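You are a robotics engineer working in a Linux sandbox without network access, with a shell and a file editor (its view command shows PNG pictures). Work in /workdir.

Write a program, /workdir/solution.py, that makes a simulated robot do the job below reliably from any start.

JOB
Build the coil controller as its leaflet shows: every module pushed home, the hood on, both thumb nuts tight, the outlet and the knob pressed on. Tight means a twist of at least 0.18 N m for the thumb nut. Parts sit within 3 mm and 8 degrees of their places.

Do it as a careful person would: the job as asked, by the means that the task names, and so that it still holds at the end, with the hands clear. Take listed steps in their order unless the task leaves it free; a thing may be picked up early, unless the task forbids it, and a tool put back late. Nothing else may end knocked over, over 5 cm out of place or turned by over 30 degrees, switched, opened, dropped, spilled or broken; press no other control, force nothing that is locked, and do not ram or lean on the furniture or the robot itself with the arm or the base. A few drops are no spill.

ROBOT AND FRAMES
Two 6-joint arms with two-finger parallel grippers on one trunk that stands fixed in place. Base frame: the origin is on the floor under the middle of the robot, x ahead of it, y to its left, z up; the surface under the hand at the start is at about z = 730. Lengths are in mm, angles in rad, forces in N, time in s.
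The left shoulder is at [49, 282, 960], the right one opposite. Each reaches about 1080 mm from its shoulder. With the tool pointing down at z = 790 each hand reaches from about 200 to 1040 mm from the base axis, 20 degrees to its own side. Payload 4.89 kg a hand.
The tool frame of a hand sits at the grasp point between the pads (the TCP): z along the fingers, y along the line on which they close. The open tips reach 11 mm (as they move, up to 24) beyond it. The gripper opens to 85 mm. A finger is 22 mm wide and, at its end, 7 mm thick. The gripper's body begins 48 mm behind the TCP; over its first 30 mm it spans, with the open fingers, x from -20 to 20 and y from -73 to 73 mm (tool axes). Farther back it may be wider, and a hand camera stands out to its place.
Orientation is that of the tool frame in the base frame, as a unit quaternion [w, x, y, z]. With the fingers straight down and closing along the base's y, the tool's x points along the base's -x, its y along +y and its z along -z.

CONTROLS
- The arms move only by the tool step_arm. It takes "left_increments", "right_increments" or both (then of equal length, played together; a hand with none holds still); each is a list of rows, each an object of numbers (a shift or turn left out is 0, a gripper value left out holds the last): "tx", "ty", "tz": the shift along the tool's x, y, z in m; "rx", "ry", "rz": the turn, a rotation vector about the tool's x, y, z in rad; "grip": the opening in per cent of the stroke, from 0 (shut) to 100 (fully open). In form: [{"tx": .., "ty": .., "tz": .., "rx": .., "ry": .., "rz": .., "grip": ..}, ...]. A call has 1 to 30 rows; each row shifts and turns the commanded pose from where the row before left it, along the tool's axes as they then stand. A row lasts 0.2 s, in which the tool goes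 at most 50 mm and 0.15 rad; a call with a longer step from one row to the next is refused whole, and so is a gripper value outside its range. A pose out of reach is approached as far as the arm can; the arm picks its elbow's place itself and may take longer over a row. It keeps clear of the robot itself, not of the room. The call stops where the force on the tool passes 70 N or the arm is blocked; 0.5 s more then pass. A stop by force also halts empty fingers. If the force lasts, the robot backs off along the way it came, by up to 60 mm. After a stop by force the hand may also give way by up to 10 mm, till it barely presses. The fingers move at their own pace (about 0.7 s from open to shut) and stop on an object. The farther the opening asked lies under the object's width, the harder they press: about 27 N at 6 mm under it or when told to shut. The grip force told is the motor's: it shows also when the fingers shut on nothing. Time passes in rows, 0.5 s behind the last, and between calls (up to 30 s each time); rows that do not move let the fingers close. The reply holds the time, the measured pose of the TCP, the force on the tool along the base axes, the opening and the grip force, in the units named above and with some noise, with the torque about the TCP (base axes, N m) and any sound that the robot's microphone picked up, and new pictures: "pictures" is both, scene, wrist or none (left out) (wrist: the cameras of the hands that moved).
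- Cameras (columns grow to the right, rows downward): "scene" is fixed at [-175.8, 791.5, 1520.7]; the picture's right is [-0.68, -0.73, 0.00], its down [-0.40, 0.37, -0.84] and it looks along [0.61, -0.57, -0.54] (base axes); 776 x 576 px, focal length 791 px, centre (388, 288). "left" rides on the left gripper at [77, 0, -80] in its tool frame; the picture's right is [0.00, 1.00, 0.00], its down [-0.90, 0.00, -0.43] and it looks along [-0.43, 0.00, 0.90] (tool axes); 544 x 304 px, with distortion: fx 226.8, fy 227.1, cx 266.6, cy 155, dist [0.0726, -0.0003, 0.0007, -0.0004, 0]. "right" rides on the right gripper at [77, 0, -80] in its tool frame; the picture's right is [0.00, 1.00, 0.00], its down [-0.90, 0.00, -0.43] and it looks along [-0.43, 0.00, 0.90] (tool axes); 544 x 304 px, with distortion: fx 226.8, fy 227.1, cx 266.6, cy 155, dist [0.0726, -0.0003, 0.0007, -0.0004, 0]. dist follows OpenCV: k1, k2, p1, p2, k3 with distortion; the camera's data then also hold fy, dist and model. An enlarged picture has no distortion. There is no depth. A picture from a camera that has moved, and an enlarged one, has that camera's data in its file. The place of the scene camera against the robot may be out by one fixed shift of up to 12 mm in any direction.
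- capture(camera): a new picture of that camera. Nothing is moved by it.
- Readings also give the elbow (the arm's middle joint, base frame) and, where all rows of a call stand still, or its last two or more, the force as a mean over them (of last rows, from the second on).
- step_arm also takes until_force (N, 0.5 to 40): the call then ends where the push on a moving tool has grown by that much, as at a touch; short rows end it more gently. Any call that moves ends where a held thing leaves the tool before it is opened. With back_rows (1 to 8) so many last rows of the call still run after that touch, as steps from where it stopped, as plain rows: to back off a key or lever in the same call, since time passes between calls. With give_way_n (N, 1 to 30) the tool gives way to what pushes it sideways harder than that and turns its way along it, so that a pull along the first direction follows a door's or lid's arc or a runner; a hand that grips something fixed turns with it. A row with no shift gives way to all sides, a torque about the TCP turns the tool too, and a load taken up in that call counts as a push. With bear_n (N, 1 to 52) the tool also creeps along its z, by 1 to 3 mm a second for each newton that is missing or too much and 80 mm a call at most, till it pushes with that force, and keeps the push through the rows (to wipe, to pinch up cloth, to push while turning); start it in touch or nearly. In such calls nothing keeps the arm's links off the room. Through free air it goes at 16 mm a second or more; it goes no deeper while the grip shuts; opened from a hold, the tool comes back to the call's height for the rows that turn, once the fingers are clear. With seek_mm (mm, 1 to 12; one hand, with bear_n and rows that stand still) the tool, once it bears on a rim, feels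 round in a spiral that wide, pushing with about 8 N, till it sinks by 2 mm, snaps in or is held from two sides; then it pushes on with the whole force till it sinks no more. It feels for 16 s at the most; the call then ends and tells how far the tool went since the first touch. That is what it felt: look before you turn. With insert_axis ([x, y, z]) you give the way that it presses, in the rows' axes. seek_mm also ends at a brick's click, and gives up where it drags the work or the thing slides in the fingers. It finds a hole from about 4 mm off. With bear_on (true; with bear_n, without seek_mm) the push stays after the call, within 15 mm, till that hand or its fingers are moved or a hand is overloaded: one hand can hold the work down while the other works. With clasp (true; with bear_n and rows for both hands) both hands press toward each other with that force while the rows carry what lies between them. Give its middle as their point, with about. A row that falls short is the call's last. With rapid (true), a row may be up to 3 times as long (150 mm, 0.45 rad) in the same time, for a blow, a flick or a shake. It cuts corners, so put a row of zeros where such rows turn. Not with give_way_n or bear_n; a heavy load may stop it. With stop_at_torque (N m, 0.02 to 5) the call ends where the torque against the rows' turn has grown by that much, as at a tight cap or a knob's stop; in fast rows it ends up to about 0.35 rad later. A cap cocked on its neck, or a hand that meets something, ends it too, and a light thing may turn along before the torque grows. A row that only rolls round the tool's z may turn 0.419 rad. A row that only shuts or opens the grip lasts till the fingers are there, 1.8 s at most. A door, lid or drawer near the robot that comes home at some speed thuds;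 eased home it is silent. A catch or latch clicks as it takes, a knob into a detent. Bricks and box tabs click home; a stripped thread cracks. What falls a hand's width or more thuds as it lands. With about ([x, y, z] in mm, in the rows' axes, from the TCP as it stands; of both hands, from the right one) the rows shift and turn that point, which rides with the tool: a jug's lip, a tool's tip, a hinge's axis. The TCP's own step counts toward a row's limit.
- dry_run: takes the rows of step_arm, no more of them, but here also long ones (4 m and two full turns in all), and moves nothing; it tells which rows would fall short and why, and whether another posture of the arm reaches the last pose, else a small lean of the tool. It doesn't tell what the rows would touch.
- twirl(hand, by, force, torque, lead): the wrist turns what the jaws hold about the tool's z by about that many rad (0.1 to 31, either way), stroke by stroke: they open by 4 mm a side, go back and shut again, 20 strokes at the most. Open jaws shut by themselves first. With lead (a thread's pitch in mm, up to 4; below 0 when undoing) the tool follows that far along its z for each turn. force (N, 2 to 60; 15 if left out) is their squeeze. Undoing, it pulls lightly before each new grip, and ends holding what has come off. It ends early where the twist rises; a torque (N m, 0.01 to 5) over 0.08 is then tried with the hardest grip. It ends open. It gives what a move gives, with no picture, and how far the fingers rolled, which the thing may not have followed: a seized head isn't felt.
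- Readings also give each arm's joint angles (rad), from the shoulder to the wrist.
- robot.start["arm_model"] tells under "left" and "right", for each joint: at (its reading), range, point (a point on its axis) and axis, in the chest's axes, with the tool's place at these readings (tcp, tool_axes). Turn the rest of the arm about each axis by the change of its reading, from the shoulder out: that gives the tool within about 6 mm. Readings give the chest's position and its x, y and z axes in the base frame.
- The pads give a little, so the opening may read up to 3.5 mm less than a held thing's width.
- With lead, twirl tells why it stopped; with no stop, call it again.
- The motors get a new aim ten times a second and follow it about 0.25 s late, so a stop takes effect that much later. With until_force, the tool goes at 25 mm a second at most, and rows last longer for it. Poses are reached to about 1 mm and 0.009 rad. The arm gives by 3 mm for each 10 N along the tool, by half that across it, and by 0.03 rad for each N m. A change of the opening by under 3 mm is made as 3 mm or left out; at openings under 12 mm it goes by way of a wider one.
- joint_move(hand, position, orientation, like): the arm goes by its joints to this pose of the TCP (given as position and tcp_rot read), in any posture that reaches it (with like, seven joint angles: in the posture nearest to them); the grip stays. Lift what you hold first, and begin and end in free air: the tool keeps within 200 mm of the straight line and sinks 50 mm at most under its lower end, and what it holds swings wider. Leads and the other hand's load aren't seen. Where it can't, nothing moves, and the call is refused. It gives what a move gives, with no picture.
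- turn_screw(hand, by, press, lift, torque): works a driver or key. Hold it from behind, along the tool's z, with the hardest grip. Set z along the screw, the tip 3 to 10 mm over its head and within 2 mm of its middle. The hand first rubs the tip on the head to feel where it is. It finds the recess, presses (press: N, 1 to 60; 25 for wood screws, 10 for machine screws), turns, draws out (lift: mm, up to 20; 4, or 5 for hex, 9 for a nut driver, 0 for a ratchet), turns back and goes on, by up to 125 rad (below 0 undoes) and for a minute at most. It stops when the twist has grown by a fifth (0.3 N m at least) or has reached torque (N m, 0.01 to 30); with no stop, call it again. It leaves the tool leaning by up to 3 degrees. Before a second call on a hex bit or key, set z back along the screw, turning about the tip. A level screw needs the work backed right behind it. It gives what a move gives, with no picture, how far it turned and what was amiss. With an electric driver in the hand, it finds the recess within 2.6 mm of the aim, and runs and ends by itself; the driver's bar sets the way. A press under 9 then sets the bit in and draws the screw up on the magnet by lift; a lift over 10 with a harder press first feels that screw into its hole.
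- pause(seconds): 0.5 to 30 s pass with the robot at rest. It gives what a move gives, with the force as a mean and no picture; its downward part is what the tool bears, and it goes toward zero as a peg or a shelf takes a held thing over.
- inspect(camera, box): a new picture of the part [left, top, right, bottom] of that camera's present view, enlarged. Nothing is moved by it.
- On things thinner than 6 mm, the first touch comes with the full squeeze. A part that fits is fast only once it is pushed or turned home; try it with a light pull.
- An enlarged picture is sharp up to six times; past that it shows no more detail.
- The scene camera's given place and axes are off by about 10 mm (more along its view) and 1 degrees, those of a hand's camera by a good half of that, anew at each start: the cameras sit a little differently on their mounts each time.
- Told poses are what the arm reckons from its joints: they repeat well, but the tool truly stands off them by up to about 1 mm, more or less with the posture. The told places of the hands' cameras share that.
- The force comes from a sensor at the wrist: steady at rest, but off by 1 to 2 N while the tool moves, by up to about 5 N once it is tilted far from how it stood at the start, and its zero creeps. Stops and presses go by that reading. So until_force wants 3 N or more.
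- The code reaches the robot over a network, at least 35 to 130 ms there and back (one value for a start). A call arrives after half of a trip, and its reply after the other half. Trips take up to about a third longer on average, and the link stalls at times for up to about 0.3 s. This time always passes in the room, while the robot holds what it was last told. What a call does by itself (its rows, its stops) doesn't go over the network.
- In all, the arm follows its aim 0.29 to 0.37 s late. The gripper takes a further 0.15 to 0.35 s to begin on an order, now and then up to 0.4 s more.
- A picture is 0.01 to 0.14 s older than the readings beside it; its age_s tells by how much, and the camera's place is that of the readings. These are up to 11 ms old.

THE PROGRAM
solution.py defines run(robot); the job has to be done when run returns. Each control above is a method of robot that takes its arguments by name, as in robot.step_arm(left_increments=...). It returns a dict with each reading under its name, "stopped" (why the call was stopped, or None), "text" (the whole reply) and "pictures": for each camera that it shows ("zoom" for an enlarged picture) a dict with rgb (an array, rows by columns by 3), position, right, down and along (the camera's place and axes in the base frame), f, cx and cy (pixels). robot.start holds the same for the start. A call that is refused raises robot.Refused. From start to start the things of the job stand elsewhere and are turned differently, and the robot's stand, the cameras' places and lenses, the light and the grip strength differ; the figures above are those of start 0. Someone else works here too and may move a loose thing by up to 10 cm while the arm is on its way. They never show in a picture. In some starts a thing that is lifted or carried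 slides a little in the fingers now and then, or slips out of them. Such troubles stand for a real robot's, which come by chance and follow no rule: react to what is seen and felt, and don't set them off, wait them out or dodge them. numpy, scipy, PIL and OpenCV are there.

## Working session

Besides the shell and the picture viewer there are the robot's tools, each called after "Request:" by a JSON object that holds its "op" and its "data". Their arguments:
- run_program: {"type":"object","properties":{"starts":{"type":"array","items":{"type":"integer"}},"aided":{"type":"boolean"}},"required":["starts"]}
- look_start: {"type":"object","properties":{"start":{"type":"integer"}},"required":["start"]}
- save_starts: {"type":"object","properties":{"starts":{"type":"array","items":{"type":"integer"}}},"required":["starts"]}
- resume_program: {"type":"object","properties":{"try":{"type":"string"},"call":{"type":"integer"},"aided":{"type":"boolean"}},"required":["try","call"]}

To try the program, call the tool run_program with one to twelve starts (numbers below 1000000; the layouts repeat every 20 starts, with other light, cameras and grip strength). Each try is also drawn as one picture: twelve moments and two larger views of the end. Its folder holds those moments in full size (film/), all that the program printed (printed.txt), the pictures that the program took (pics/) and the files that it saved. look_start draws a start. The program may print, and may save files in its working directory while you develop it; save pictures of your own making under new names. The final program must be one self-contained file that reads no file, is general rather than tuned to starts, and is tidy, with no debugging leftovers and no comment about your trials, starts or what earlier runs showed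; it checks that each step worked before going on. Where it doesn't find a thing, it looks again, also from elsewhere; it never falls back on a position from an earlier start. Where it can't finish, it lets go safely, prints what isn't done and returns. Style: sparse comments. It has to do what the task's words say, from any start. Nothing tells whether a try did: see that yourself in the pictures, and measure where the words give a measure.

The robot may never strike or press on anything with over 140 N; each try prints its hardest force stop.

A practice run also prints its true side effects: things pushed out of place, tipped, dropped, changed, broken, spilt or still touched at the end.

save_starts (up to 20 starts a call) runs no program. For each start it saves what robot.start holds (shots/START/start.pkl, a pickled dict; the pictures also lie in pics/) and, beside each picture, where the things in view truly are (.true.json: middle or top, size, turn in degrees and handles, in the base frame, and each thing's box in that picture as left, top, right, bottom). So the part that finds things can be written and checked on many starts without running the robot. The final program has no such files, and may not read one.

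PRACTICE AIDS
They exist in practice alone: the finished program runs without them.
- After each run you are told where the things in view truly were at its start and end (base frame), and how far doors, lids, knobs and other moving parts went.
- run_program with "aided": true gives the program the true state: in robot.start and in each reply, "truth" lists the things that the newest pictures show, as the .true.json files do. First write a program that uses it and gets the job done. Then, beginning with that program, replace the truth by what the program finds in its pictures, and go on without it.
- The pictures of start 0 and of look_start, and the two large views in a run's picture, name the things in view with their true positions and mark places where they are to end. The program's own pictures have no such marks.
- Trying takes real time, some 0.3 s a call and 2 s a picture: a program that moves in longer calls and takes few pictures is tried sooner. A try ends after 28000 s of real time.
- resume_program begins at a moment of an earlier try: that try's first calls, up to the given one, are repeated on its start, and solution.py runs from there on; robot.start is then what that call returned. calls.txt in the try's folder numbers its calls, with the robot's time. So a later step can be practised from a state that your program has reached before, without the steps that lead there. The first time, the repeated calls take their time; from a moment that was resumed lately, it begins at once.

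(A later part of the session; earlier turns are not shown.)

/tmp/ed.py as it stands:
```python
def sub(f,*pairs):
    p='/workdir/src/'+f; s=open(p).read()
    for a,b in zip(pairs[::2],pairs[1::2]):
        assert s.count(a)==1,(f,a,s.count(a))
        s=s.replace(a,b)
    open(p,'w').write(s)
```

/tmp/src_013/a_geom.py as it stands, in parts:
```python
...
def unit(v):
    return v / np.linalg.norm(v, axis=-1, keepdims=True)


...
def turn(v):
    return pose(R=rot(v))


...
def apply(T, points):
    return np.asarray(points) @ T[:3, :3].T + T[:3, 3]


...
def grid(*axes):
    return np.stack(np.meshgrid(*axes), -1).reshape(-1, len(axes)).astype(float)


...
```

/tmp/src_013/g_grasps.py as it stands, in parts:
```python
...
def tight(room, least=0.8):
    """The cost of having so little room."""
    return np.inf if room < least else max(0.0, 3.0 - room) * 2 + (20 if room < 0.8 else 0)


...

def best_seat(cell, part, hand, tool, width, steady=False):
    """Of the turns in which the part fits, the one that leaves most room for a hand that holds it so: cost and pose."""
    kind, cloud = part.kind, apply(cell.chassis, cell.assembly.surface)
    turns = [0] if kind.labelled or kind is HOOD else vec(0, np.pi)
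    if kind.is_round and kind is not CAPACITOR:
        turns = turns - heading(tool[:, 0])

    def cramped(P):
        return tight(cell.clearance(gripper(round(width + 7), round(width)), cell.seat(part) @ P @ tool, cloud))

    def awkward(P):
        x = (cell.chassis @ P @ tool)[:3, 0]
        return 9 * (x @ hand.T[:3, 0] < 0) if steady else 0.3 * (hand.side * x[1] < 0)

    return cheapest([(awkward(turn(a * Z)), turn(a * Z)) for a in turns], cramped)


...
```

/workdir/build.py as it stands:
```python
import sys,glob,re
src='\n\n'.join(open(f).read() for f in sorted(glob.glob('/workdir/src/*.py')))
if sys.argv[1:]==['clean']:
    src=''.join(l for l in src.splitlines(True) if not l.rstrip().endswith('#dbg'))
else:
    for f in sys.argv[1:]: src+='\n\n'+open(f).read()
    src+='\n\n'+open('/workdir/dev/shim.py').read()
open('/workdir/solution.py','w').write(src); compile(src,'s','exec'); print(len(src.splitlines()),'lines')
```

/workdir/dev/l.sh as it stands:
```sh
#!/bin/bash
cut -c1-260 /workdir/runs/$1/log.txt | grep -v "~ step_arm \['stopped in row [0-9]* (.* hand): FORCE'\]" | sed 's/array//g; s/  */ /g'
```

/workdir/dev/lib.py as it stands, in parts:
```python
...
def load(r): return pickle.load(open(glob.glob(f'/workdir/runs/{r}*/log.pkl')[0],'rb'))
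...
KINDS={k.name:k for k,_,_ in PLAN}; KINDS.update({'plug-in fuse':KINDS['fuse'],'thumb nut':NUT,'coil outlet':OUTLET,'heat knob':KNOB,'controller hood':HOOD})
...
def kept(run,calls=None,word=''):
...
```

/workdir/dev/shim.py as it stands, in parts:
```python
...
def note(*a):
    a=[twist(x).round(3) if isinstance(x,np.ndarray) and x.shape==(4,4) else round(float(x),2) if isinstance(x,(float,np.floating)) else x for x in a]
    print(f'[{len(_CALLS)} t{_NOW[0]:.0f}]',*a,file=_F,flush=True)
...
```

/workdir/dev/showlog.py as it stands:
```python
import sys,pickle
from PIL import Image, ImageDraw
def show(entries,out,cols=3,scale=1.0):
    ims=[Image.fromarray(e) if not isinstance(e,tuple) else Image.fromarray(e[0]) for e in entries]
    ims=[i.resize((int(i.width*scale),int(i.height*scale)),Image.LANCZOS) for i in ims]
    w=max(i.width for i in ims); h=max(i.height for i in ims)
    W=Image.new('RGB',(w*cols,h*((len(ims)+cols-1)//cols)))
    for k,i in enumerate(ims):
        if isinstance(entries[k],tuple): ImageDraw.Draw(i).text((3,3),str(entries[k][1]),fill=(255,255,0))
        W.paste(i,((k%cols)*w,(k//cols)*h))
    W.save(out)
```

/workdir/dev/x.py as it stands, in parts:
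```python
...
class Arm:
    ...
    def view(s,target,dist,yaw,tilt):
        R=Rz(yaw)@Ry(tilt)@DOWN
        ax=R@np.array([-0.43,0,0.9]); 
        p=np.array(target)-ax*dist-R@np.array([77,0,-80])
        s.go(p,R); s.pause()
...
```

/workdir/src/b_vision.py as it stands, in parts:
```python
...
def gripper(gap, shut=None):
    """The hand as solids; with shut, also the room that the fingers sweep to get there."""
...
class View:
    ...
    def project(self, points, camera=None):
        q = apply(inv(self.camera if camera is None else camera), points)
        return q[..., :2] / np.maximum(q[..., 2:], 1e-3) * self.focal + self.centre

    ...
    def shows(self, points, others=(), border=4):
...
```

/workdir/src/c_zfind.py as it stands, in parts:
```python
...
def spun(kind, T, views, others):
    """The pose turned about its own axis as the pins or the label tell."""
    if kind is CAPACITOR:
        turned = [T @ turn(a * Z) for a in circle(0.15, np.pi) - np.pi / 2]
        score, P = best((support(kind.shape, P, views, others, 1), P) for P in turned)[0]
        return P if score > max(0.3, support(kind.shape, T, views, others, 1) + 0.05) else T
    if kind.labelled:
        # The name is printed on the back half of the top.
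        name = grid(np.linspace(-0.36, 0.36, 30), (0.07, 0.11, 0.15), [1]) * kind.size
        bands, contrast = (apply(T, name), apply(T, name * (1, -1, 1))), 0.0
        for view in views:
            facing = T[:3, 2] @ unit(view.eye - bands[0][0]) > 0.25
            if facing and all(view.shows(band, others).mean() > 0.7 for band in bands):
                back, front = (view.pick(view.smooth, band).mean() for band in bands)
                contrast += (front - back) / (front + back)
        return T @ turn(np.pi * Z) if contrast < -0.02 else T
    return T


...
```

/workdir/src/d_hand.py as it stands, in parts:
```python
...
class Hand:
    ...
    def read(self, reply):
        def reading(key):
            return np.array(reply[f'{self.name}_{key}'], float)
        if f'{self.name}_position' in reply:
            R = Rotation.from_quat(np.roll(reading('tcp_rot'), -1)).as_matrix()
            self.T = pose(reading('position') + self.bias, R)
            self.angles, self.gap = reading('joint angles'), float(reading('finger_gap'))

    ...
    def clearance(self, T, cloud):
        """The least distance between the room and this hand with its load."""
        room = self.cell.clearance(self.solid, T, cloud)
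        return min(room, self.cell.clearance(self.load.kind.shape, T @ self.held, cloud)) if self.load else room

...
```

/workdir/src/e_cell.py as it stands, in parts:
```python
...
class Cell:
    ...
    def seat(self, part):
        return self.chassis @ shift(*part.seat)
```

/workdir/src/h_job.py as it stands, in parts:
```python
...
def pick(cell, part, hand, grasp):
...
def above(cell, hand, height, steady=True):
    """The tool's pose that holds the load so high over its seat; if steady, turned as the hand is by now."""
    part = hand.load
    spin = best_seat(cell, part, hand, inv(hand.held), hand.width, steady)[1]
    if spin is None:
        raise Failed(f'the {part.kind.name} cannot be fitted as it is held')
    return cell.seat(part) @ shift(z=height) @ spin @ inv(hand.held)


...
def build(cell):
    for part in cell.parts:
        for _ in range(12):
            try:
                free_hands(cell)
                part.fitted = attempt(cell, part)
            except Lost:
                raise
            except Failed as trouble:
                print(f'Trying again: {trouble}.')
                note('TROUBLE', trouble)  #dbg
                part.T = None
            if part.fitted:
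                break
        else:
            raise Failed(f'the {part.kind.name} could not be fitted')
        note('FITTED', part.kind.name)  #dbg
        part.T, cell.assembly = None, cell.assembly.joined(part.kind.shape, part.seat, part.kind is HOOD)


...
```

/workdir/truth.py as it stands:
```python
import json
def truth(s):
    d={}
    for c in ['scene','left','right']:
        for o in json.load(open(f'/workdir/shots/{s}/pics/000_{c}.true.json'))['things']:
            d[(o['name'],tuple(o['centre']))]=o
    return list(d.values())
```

View /tmp/a.png

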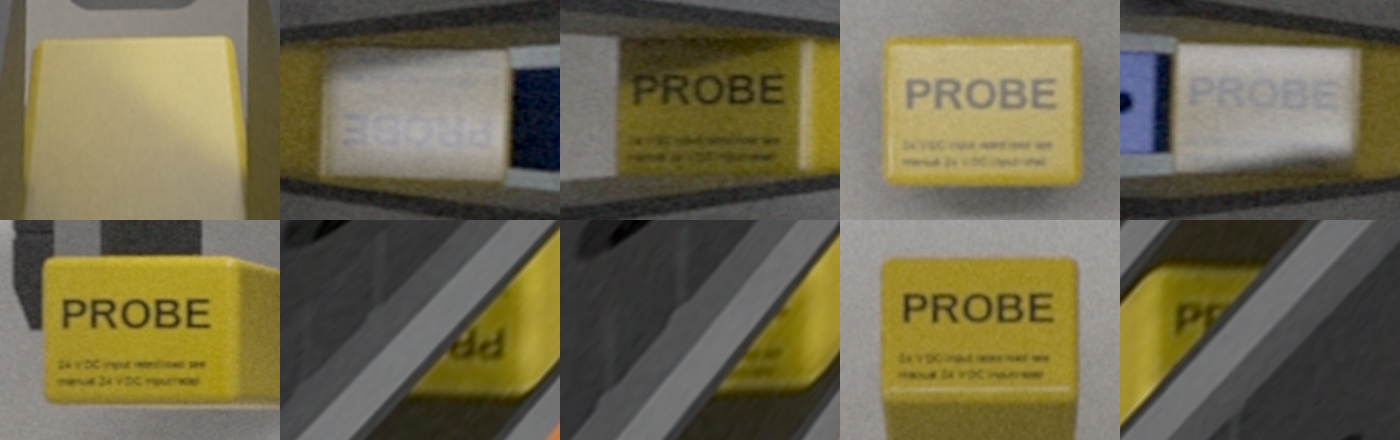

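```bash
cd /workdir && cat > /tmp/h.py <<'E'
exec(open('/workdir/dev/lib.py').read())
import collections
R=collections.defaultdict(list)
for d in sorted(glob.glob('/workdir/runs/01[34]_*')):
  r=d.split('/')[-1]
  for w in('relay','probe','power'):
    for n,tag,T,V in kept(r,None,w):
        kind=KINDS[tag.split(' ',1)[1]]
        if tag.split()[0] not in('examine','sight'): continue
        name = grid(np.linspace(-0.36, 0.36, 40), (0.07, 0.11, 0.15), [1]) * kind.size
        bands = (apply(T, name), apply(T, name * (1, -1, 1)))
        old=new=0;k=0
        for v in V:
            if T[:3, 2] @ unit(v.eye - bands[0][0])>.25 and all(v.shows(b).mean()>.7 for b in bands):
                back, front = (v.pick(v.smooth, band).mean() for band in bands)
                old+=(front-back)/(front+back)
                back, front = (np.abs(np.diff(v.pick(v.smooth, band).reshape(3,40,3),axis=1)).mean() for band in bands)
                new+=(back-front)/(back+front); k+=1
        if k: R[tag].append((new,old,r[4:]+':'+str(n),k))
for t in sorted(R):
    L=sorted(R[t]); print(t,len(L),'median',np.median([l[0] for l in L]).round(2),'\n   ',' '.join(f'{a:.2f}/{b:.2f}({c})' for a,b,c,k in L[:14]))
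E
python3 /tmp/h.py
```

```text
examine power module 23 median 1.91 
    -0.04/-0.01(start34:211) 0.05/-0.00(start34:207) 0.17/0.06(start34:201) 0.91/0.11(start25:97) 1.85/0.37(start13:96) 1.85/0.34(start16:98) 1.88/0.34(start10:96) 1.88/0.42(start24:96) 1.88/0.37(start12:99) 1.90/0.38(start20:100) 1.91/0.38(start38:93) 1.91/0.38(start23:96) 1.91/0.39(start6:98) 1.91/0.37(start19:97)
examine probe module 13 median 1.66 
    0.46/0.04(start34:84) 0.48/0.04(start34:326) 0.55/0.03(start34:346) 0.72/0.09(start20:84) 1.63/0.22(start38:310) 1.63/0.22(start38:379) 1.66/0.24(start25:82) 1.72/0.30(start22:82) 1.78/0.26(start21:84) 1.78/0.24(start6:84) 1.80/0.27(start21:358) 1.80/0.21(start8:82) 1.83/0.24(start11:84)
examine relay 16 median 1.67 
    0.59/0.05(start13:63) 0.68/0.06(start13:130) 0.74/0.08(start6:165) 0.74/0.08(start21:63) 0.75/0.08(start6:65) 0.78/0.07(start6:132) 1.65/0.22(start10:62) 1.66/0.24(start24:62) 1.67/0.22(start12:63) 1.69/0.24(start20:63) 1.71/0.23(start38:63) 1.75/0.23(start23:62) 1.79/0.23(start16:66) 1.79/0.26(start15:63)
sight power module 42 median 0.89 
    -0.78/0.02(start22:199) 0.76/0.21(start25:221) 0.76/0.16(start25:217) 0.83/0.19(start13:220) 0.83/0.16(start10:204) 0.84/0.03(start22:217) 0.84/0.14(start13:224) 0.84/0.22(start24:201) 0.84/0.13(start12:205) 0.85/0.15(start10:208) 0.85/0.15(start22:213) 0.87/0.18(start12:201) 0.87/0.23(start20:190) 0.87/0.17(start24:205)
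sight probe module 74 median 0.69 
    -0.63/0.02(start20:295) -0.59/0.03(start7:328) -0.48/0.03(start38:268) -0.47/0.04(start38:365) -0.40/0.06(start38:254) -0.40/0.02(start38:282) -0.39/0.05(start38:351) -0.35/0.03(start38:323) -0.33/0.03(start38:337) -0.09/0.13(start19:323) 0.19/0.06(start19:327) 0.27/0.08(start12:325) 0.32/0.11(start15:292) 0.34/0.13(start16:489)
sight relay 52 median 0.76 
    0.46/0.12(start19:163) 0.49/0.18(start7:165) 0.51/0.09(start19:159) 0.52/0.19(start7:169) 0.52/0.19(start21:189) 0.53/0.24(start29:140) 0.54/0.23(start29:144) 0.58/0.19(start21:193) 0.58/0.14(start12:132) 0.60/0.23(start11:142) 0.61/0.11(start12:128) 0.61/0.09(start10:128) 0.65/0.10(start24:128) 0.67/0.09(start10:132)
```

```bash
cd /workdir && cat > /tmp/h.py <<'E'
exec(open('/workdir/dev/lib.py').read())
rows=[]
for r,c in (('013_start19',[323,327]),('013_start12',[325]),('014_start34',[201,211]),('014_start22',[199])):
  for n,tag,T,V in kept(r,c):
    kind=KINDS[tag.split(' ',1)[1]]
    ims=[]
    for v in V:
        x,y=np.meshgrid(np.linspace(-.7,.7,230)*kind.size[0],np.linspace(.7,-.7,190)*kind.size[1])
        u=v.project(apply(T,np.dstack([x,y,0*x+kind.height]))).astype(np.float32)
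        ims.append(cv2.remap((255*(v.rgb/255.)**.7).astype(np.uint8),u[...,0],u[...,1],cv2.INTER_CUBIC))
    rows.append(np.vstack(ims))
cv2.imwrite('/tmp/a.png',np.hstack(rows)[...,::-1])
E
python3 /tmp/h.py; dev/l.sh 014_start34 | sed -n '/FITTED heat/,/FITTED power/p' | grep -v "anchor" | cut -c1-170;  dev/l.sh 014_start34 | sed -n '/FITTED fuse/,/FITTED probe/p' | grep -v "anchor" | cut -c1-170
```

```text
[185 t402] FITTED heat sink
[187 t404] grasp power module left fit 0.01 [ 0. 0. 38.5 0. 3.14 -0. ] 37.0
[191 t412] pick power module 0.49 0.9 1.0
[193 t417] took 27.9 [-0.27 0.08 0.77 0. -0. -0. ]
[195 t420] ~ step_arm ['stopped in row 4 (left hand): the held thing left the tool; the commanded pose is now the measured one']
[195 t420] TROUBLE the power module slipped out of the left hand
[201 t433] examine power module [555.52 225.78 703.8 0.19 0.23 -3.07] [0. 0.11] 1.0 0.0
[203 t438] sightings power module [([554., 252., 761.]), ([682., 242., 760.])]
[207 t446] examine power module [553.61 256.47 741.1 0.12 -0. 0. ] [0.36 0.57] 1.0 0.29
[211 t456] examine power module [680.12 255.44 746.67 0.12 0.01 0.01] [0.52 0.36] 1.0 0.95
[213 t461] sightings power module [([428., 66., 744.])]
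[218 t470] examine power module [411.75 66.73 743.75 1.23 1.19 1.18] [0.75 0.63] 1.0 1.0
[218 t470] grasp power module left pass 3.03 [ 0. 10.91 15.5 1.21 1.21 -1.21] 57.0
[222 t476] pick power module 1.45 0.63 1.0
[224 t482] took 48.0 [ 0.11 0.46 -0.17 0. 0. -0. ]
[231 t495] sight power module [ 0.75 -0.03 -2.24 -0. 0. -0.01] [0.6 0.79]
[234 t502] taken over 27.9 16 [ 0.32 0.63 -1.2 -0. 0. -0. ] [2.2, -3.3, 1.4]
[245 t526] sight power module [-0.68 0.73 -0.42 -0.02 0.01 -0.01] [0.81 0.52]
[249 t529] sight power module [ 0.63 0.3 0.35 0. -0. -0.01] [0.77 0.49]
[254 t537] contact [ 0.22 0.55 -8.95 0. -0. -0.01]
[255 t540] bear 14 6.74 [-4.2 -1.9 12.8]
[256 t542] ~ step_arm ['heard: snap']
[256 t542] bear 26 0.14 [-6.5 -4.5 26.5]
[261 t547] home power module [ 0.34 0.41 -0.82 0.01 -0.02 -0.01] [0.81 0.44]
[261 t547] FITTED power module
[303 t650] FITTED fuse
[305 t653] grasp probe module left move 10.01 [ 0. 18.43 29. 1.21 1.21 -1.21] 25.0
[309 t664] pick probe module 0.46 0.78 1.0
[311 t669] took 20.0 [ 1.05 -0.2 -0.3 -0. -0.01 0. ]
[326 t699] examine probe module [459.02 210.77 737.34 1.46 -0.55 -0.56] [0.9 0.73] 1.0 0.99
[326 t699] grasp probe module left pass 5.33 [ 0. 19.93 1. 1.21 1.21 -1.21] 29.0
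[330 t710] pick probe module 0.63 0.77 1.0
[334 t718] TROUBLE the left hand missed the probe module
[339 t729] not there probe module [450.49 200.96 730. ] 0.31
[341 t731] sightings probe module [([412., 239., 736.])]
[346 t739] examine probe module [421.31 247.84 737.57 1.46 -0.55 -0.56] [0.88 0.7 ] 1.0 0.99
[346 t739] grasp probe module left pass 5.33 [ 0. 19.93 1. 1.21 1.21 -1.21] 29.0
[350 t750] pick probe module 0.38 0.75 1.0
[352 t755] took 20.0 [-0.31 -0.04 1.17 -0. -0. -0. ]
[359 t768] sight probe module [-0.55 -0.02 0.74 -0.01 0.1 -0.03] [0.63 0.8 ]
[362 t775] taken over 14.8 10 [ 0.36 0.44 -0.02 0. -0. 0. ] [2.1, -1.5, 2.9]
[373 t800] sight probe module [ 0.09 -0.75 0.53 -0.02 0.01 0.04] [0.7 0.69]
[377 t803] sight probe module [-0.77 0.68 -0.16 0.01 0.01 -0.01] [0.71 0.69]
[382 t811] contact [-0.16 -0.12 -7.42 0. 0. -0. ]
[383 t813] ~ step_arm ['heard: snap']
[383 t813] bear 14 0.02 [-3.1 -2.1 13.7]
[388 t818] home probe module [ 0.32 0.15 -0.74 0.01 -0.02 0.04] [0.83 0.77]
[388 t818] FITTED probe module
```

View /tmp/a.png

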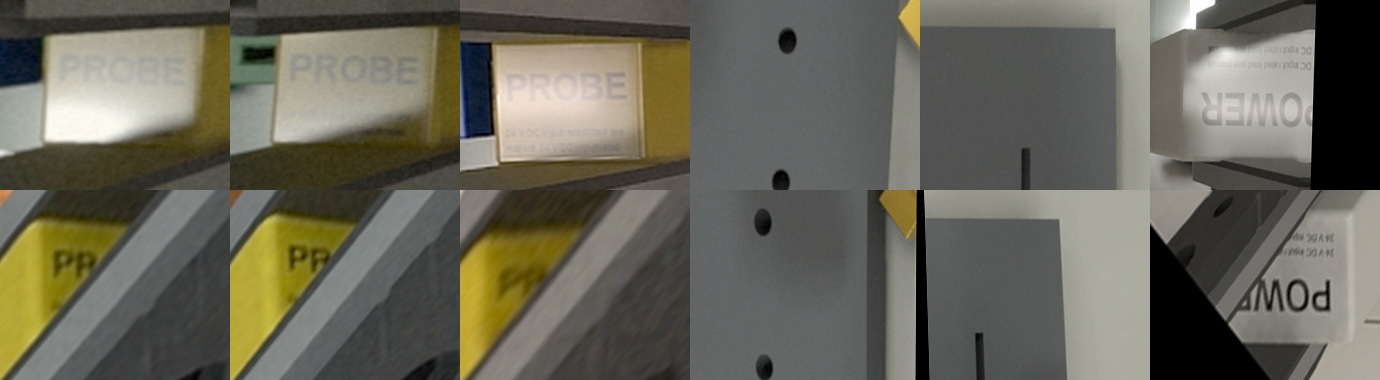

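```bash
cd /workdir && cat > /tmp/e1.py <<'E'
exec(open('/tmp/ed.py').read())
sub('c_zfind.py',
"""        name = grid(np.linspace(-0.36, 0.36, 30), (0.07, 0.11, 0.15), [1]) * kind.size
""","""        name = grid(np.linspace(-0.36, 0.36, 40), (0.07, 0.11, 0.15), [1]) * kind.size
""",
"""                back, front = (view.pick(view.smooth, band).mean() for band in bands)
                contrast += (front - back) / (front + back)
        return T @ turn(np.pi * Z) if contrast < -0.02 else T
""","""                back, front = (np.abs(np.diff(view.pick(view.smooth, band).reshape(3, -1, 3), axis=1)).mean()
                               for band in bands)
                contrast += (back - front) / (back + front + 0.05)
        return T @ turn(np.pi * Z) if contrast < -0.28 else T
""")
sub('g_grasps.py',
"""def best_seat(cell, part, hand, tool, width, steady=False):""","""def best_seat(cell, part, hand, tool, width, steady=False, least=0.8):""",
"""        return tight(cell.clearance(gripper(round(width + 7), round(width)), cell.seat(part) @ P @ tool, cloud))
""","""        return tight(cell.clearance(gripper(round(width + 7), round(width)), cell.seat(part) @ P @ tool, cloud), least)
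""")
sub('h_job.py',
"""hand.width, steady)[1]""","""hand.width, steady, -0.7)[1]""")
E
python3 /tmp/e1.py && python3 dev/lint.py; sort -k3 -n dev/mon.txt | head -3; grep -h "^\[.*rss" runs/014*/log.txt; for s in 21 24 37; do echo == $s; dev/l.sh 014_start$s | grep "TROUBLE\|grasp .* \(pass\|move\)\|chassis again\|touched" | cut -c1-110; done
```

```text
unused def run
undefined set()
07:01:51 2293 1691 9.49
06:04:49 2290 1693 12.41
07:02:51 2289 1695 12.03
[596 t1488] rss 248 real 2885.26 cpu 260.82
[686 t1646] rss 244 real 2986.26 cpu 271.18
[555 t1364] rss 247 real 2437.31 cpu 234.48
[568 t1405] rss 243 real 2710.75 cpu 217.65
[643 t1614] rss 243 real 2978.35 cpu 334.29
[553 t1357] rss 244 real 2494.67 cpu 158.25
[533 t1345] rss 247 real 2333.59 cpu 156.23
[647 t1584] rss 241 real 2772.19 cpu 210.09
[621 t1571] rss 243 real 2823.21 cpu 254.87
[768 t1837] rss 243 real 3276.65 cpu 387.15
== 21
[111 t263] grasp relay left pass 4.46 [ 0. 15.61 5. 1.21 1.21 -1.21] 35.0
[132 t315] TROUBLE the relay slipped out of the right hand
[143 t336] grasp relay left move 18.06 [ 2.25 18.22 23.74 0.73 1.24 -1.77] 35.0
[162 t380] grasp relay left pass 4.45 [ 0. 15.61 5. 1.21 1.21 -1.21] 35.0
[207 t462] grasp heat sink left pass 3.01 [ 0. 12.9 16. 1.21 1.21 -1.21] 43.0
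[282 t586] grasp fuse left move 12.59 [-6.44 19.3 22.39 1.29 0.96 -0.68] 24.0
[302 t637] grasp fuse left pass 7.15 [ 5.42 17.9 -1. 1.42 1.06 -1.42] 24.0
[348 t743] TROUBLE the probe module is no longer where it was
[390 t805] grasp control card left move 14.17 [-3. 16.45 12. 0. 2.22 -2.22] 51.0
[394 t817] TROUBLE the control card is no longer where it was
[405 t834] grasp control card left move 10.64 [ 0. 17.95 12. 0. 2.22 -2.22] 51.0
[414 t855] TROUBLE the control card slipped out of the left hand
[431 t881] grasp control card left pass 4.22 [ 0. 17.26 16.5 1.21 1.21 -1.21] 55.0
[480 t973] TROUBLE the capacitor is no longer where it was
== 24
[142 t307] grasp heat sink left pass 3.52 [ 0. 12.9 16. 1.21 -1.21 1.21] 43.0
[218 t433] grasp fuse left move 11.13 [ 1.73 20.04 6.5 1.56 0.17 0.17] 40.0
[238 t478] grasp fuse left pass 7.31 [ 2.81 20. -1. 1.31 1.14 -1.31] 24.0
[259 t546] TROUBLE the fuse slipped out of the right hand
[274 t573] grasp fuse right pass 7.3 [ 0.69 20.19 -1. 1.23 1.19 -1.23] 24.0
[296 t650] TROUBLE the fuse slipped out of the left hand
[303 t663] grasp fuse right pass 11.35 [-8.52 16.95 -7.93 0.67 1.09 -0.96] 24.0
[344 t765] grasp probe module left move 11.41 [-8. 18.8 8.5 1.57 0. 0. ] 44.0
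[365 t811] grasp probe module left pass 5.32 [ 0. 19.93 1. 1.21 1.21 -1.21] 29.0
[406 t885] grasp control card left pass 5.6 [ 0. 17.26 16.5 1.21 1.21 -1.21] 55.0
== 37
[114 t265] grasp relay left pass 4.47 [ 0. 15.61 5. 1.21 1.21 -1.21] 35.0
[218 t451] grasp fuse left move 13.4 [-0.44 20.56 25.02 1.49 0.72 -0.96] 24.0
[239 t502] grasp fuse left pass 7.31 [ 0.97 20.18 -1. 1.25 1.19 -1.25] 24.0
[287 t606] grasp probe module left move 10.66 [-3. 18.8 8.5 1.57 0. 0. ] 44.0
[307 t649] grasp probe module left pass 7.17 [ 0. 19.93 1. 1.21 1.21 -1.21] 29.0
[354 t741] TROUBLE the control card is no longer where it was
[391 t801] grasp capacitor left move 12.4 [18.59 -0.16 30.39 -1.95 -0.63 2.01] 29.0
[412 t853] grasp capacitor left pass 4.94 [18.24 2.66 5. 2.15 0.15 -2.15] 29.0
```

```bash
cd /workdir && cat > /tmp/e1.py <<'E'
exec(open('/tmp/ed.py').read())
sub('h_job.py',
"""            except Failed as trouble:
                print(f'Trying again""","""            except (Failed, ValueError) as trouble:
                note('EXC', _tb.format_exc()) if not isinstance(trouble, Failed) else 0  #dbg
                print(f'Trying again""",
"""    except Failed as trouble:
        print(f'Stopped""","""    except (Failed, ValueError) as trouble:
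        print(f'Stopped""")
E
python3 /tmp/e1.py && python3 dev/lint.py && python3 build.py; cat > /tmp/sl.py <<'E'
import pickle,glob,re,numpy as np
for d in sorted(glob.glob('/workdir/runs/01[134]_*')):
    try: C=pickle.load(open(d+'/log.pkl','rb'))[1]
    except Exception: continue
    took=None
    for l in open(d+'/log.txt'):
        m=re.match(r'\[(\d+) t(\d+)\] (took|taken over)',l)
        if m: took=int(m[1]),int(m[2])
        m=re.match(r'\[(\d+) t(\d+)\] TROUBLE the (.*) slipped out of the (\w+)',l)
        if m:
            a=np.array(C[took[0]-1][2][m[4]+'_position']); b=np.array(C[int(m[1])-1][2][m[4]+'_position'])
            print(d[-11:],m[3],'calls',int(m[1])-took[0],'dt',int(m[2])-took[1],'move',(b-a).round())
E
python3 /tmp/sl.py
```

```text
unused def run
undefined set()
1854 lines
/011_start0 fuse calls 5 dt 12 move [85. -7.  7.]
/011_start3 fuse calls 4 dt 9 move [-99. -80.  35.]
/011_start3 probe module calls 3 dt 6 move [-21. -92. 111.]
/011_start9 fuse calls 3 dt 4 move [ 32.   0. 114.]
013_start10 thumb nut calls 3 dt 4 move [ 13.  50. 108.]
013_start16 heat sink calls 2 dt 3 move [  0.   0. 112.]
013_start16 heat sink calls 6 dt 12 move [220.  84.  20.]
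013_start16 fuse calls 10 dt 20 move [ -40. -230.  106.]
013_start16 fuse calls 5 dt 12 move [187.   8.  10.]
/013_start6 relay calls 6 dt 16 move [151.  -1.  13.]
/013_start7 control card calls 3 dt 9 move [ -93. -281.  105.]
/013_start8 heat sink calls 4 dt 9 move [-282.  -40.   50.]
/013_start8 power module calls 1 dt 1 move [ 0.  0. 20.]
/013_start8 control card calls 2 dt 3 move [  0.   0. 106.]
014_start21 relay calls 6 dt 16 move [150.   2.  14.]
014_start21 control card calls 3 dt 5 move [-286.   -5.  109.]
014_start24 fuse calls 5 dt 10 move [64. 16.  4.]
014_start24 fuse calls 6 dt 16 move [237.   5. -48.]
014_start34 power module calls 2 dt 3 move [ -0.   0. 106.]
014_start38 control card calls 2 dt 3 move [ -0.  -0. 106.]
014_start38 control card calls 3 dt 9 move [-100. -284.  107.]
014_start38 outlet calls 12 dt 22 move [-92. 327.  72.]
```

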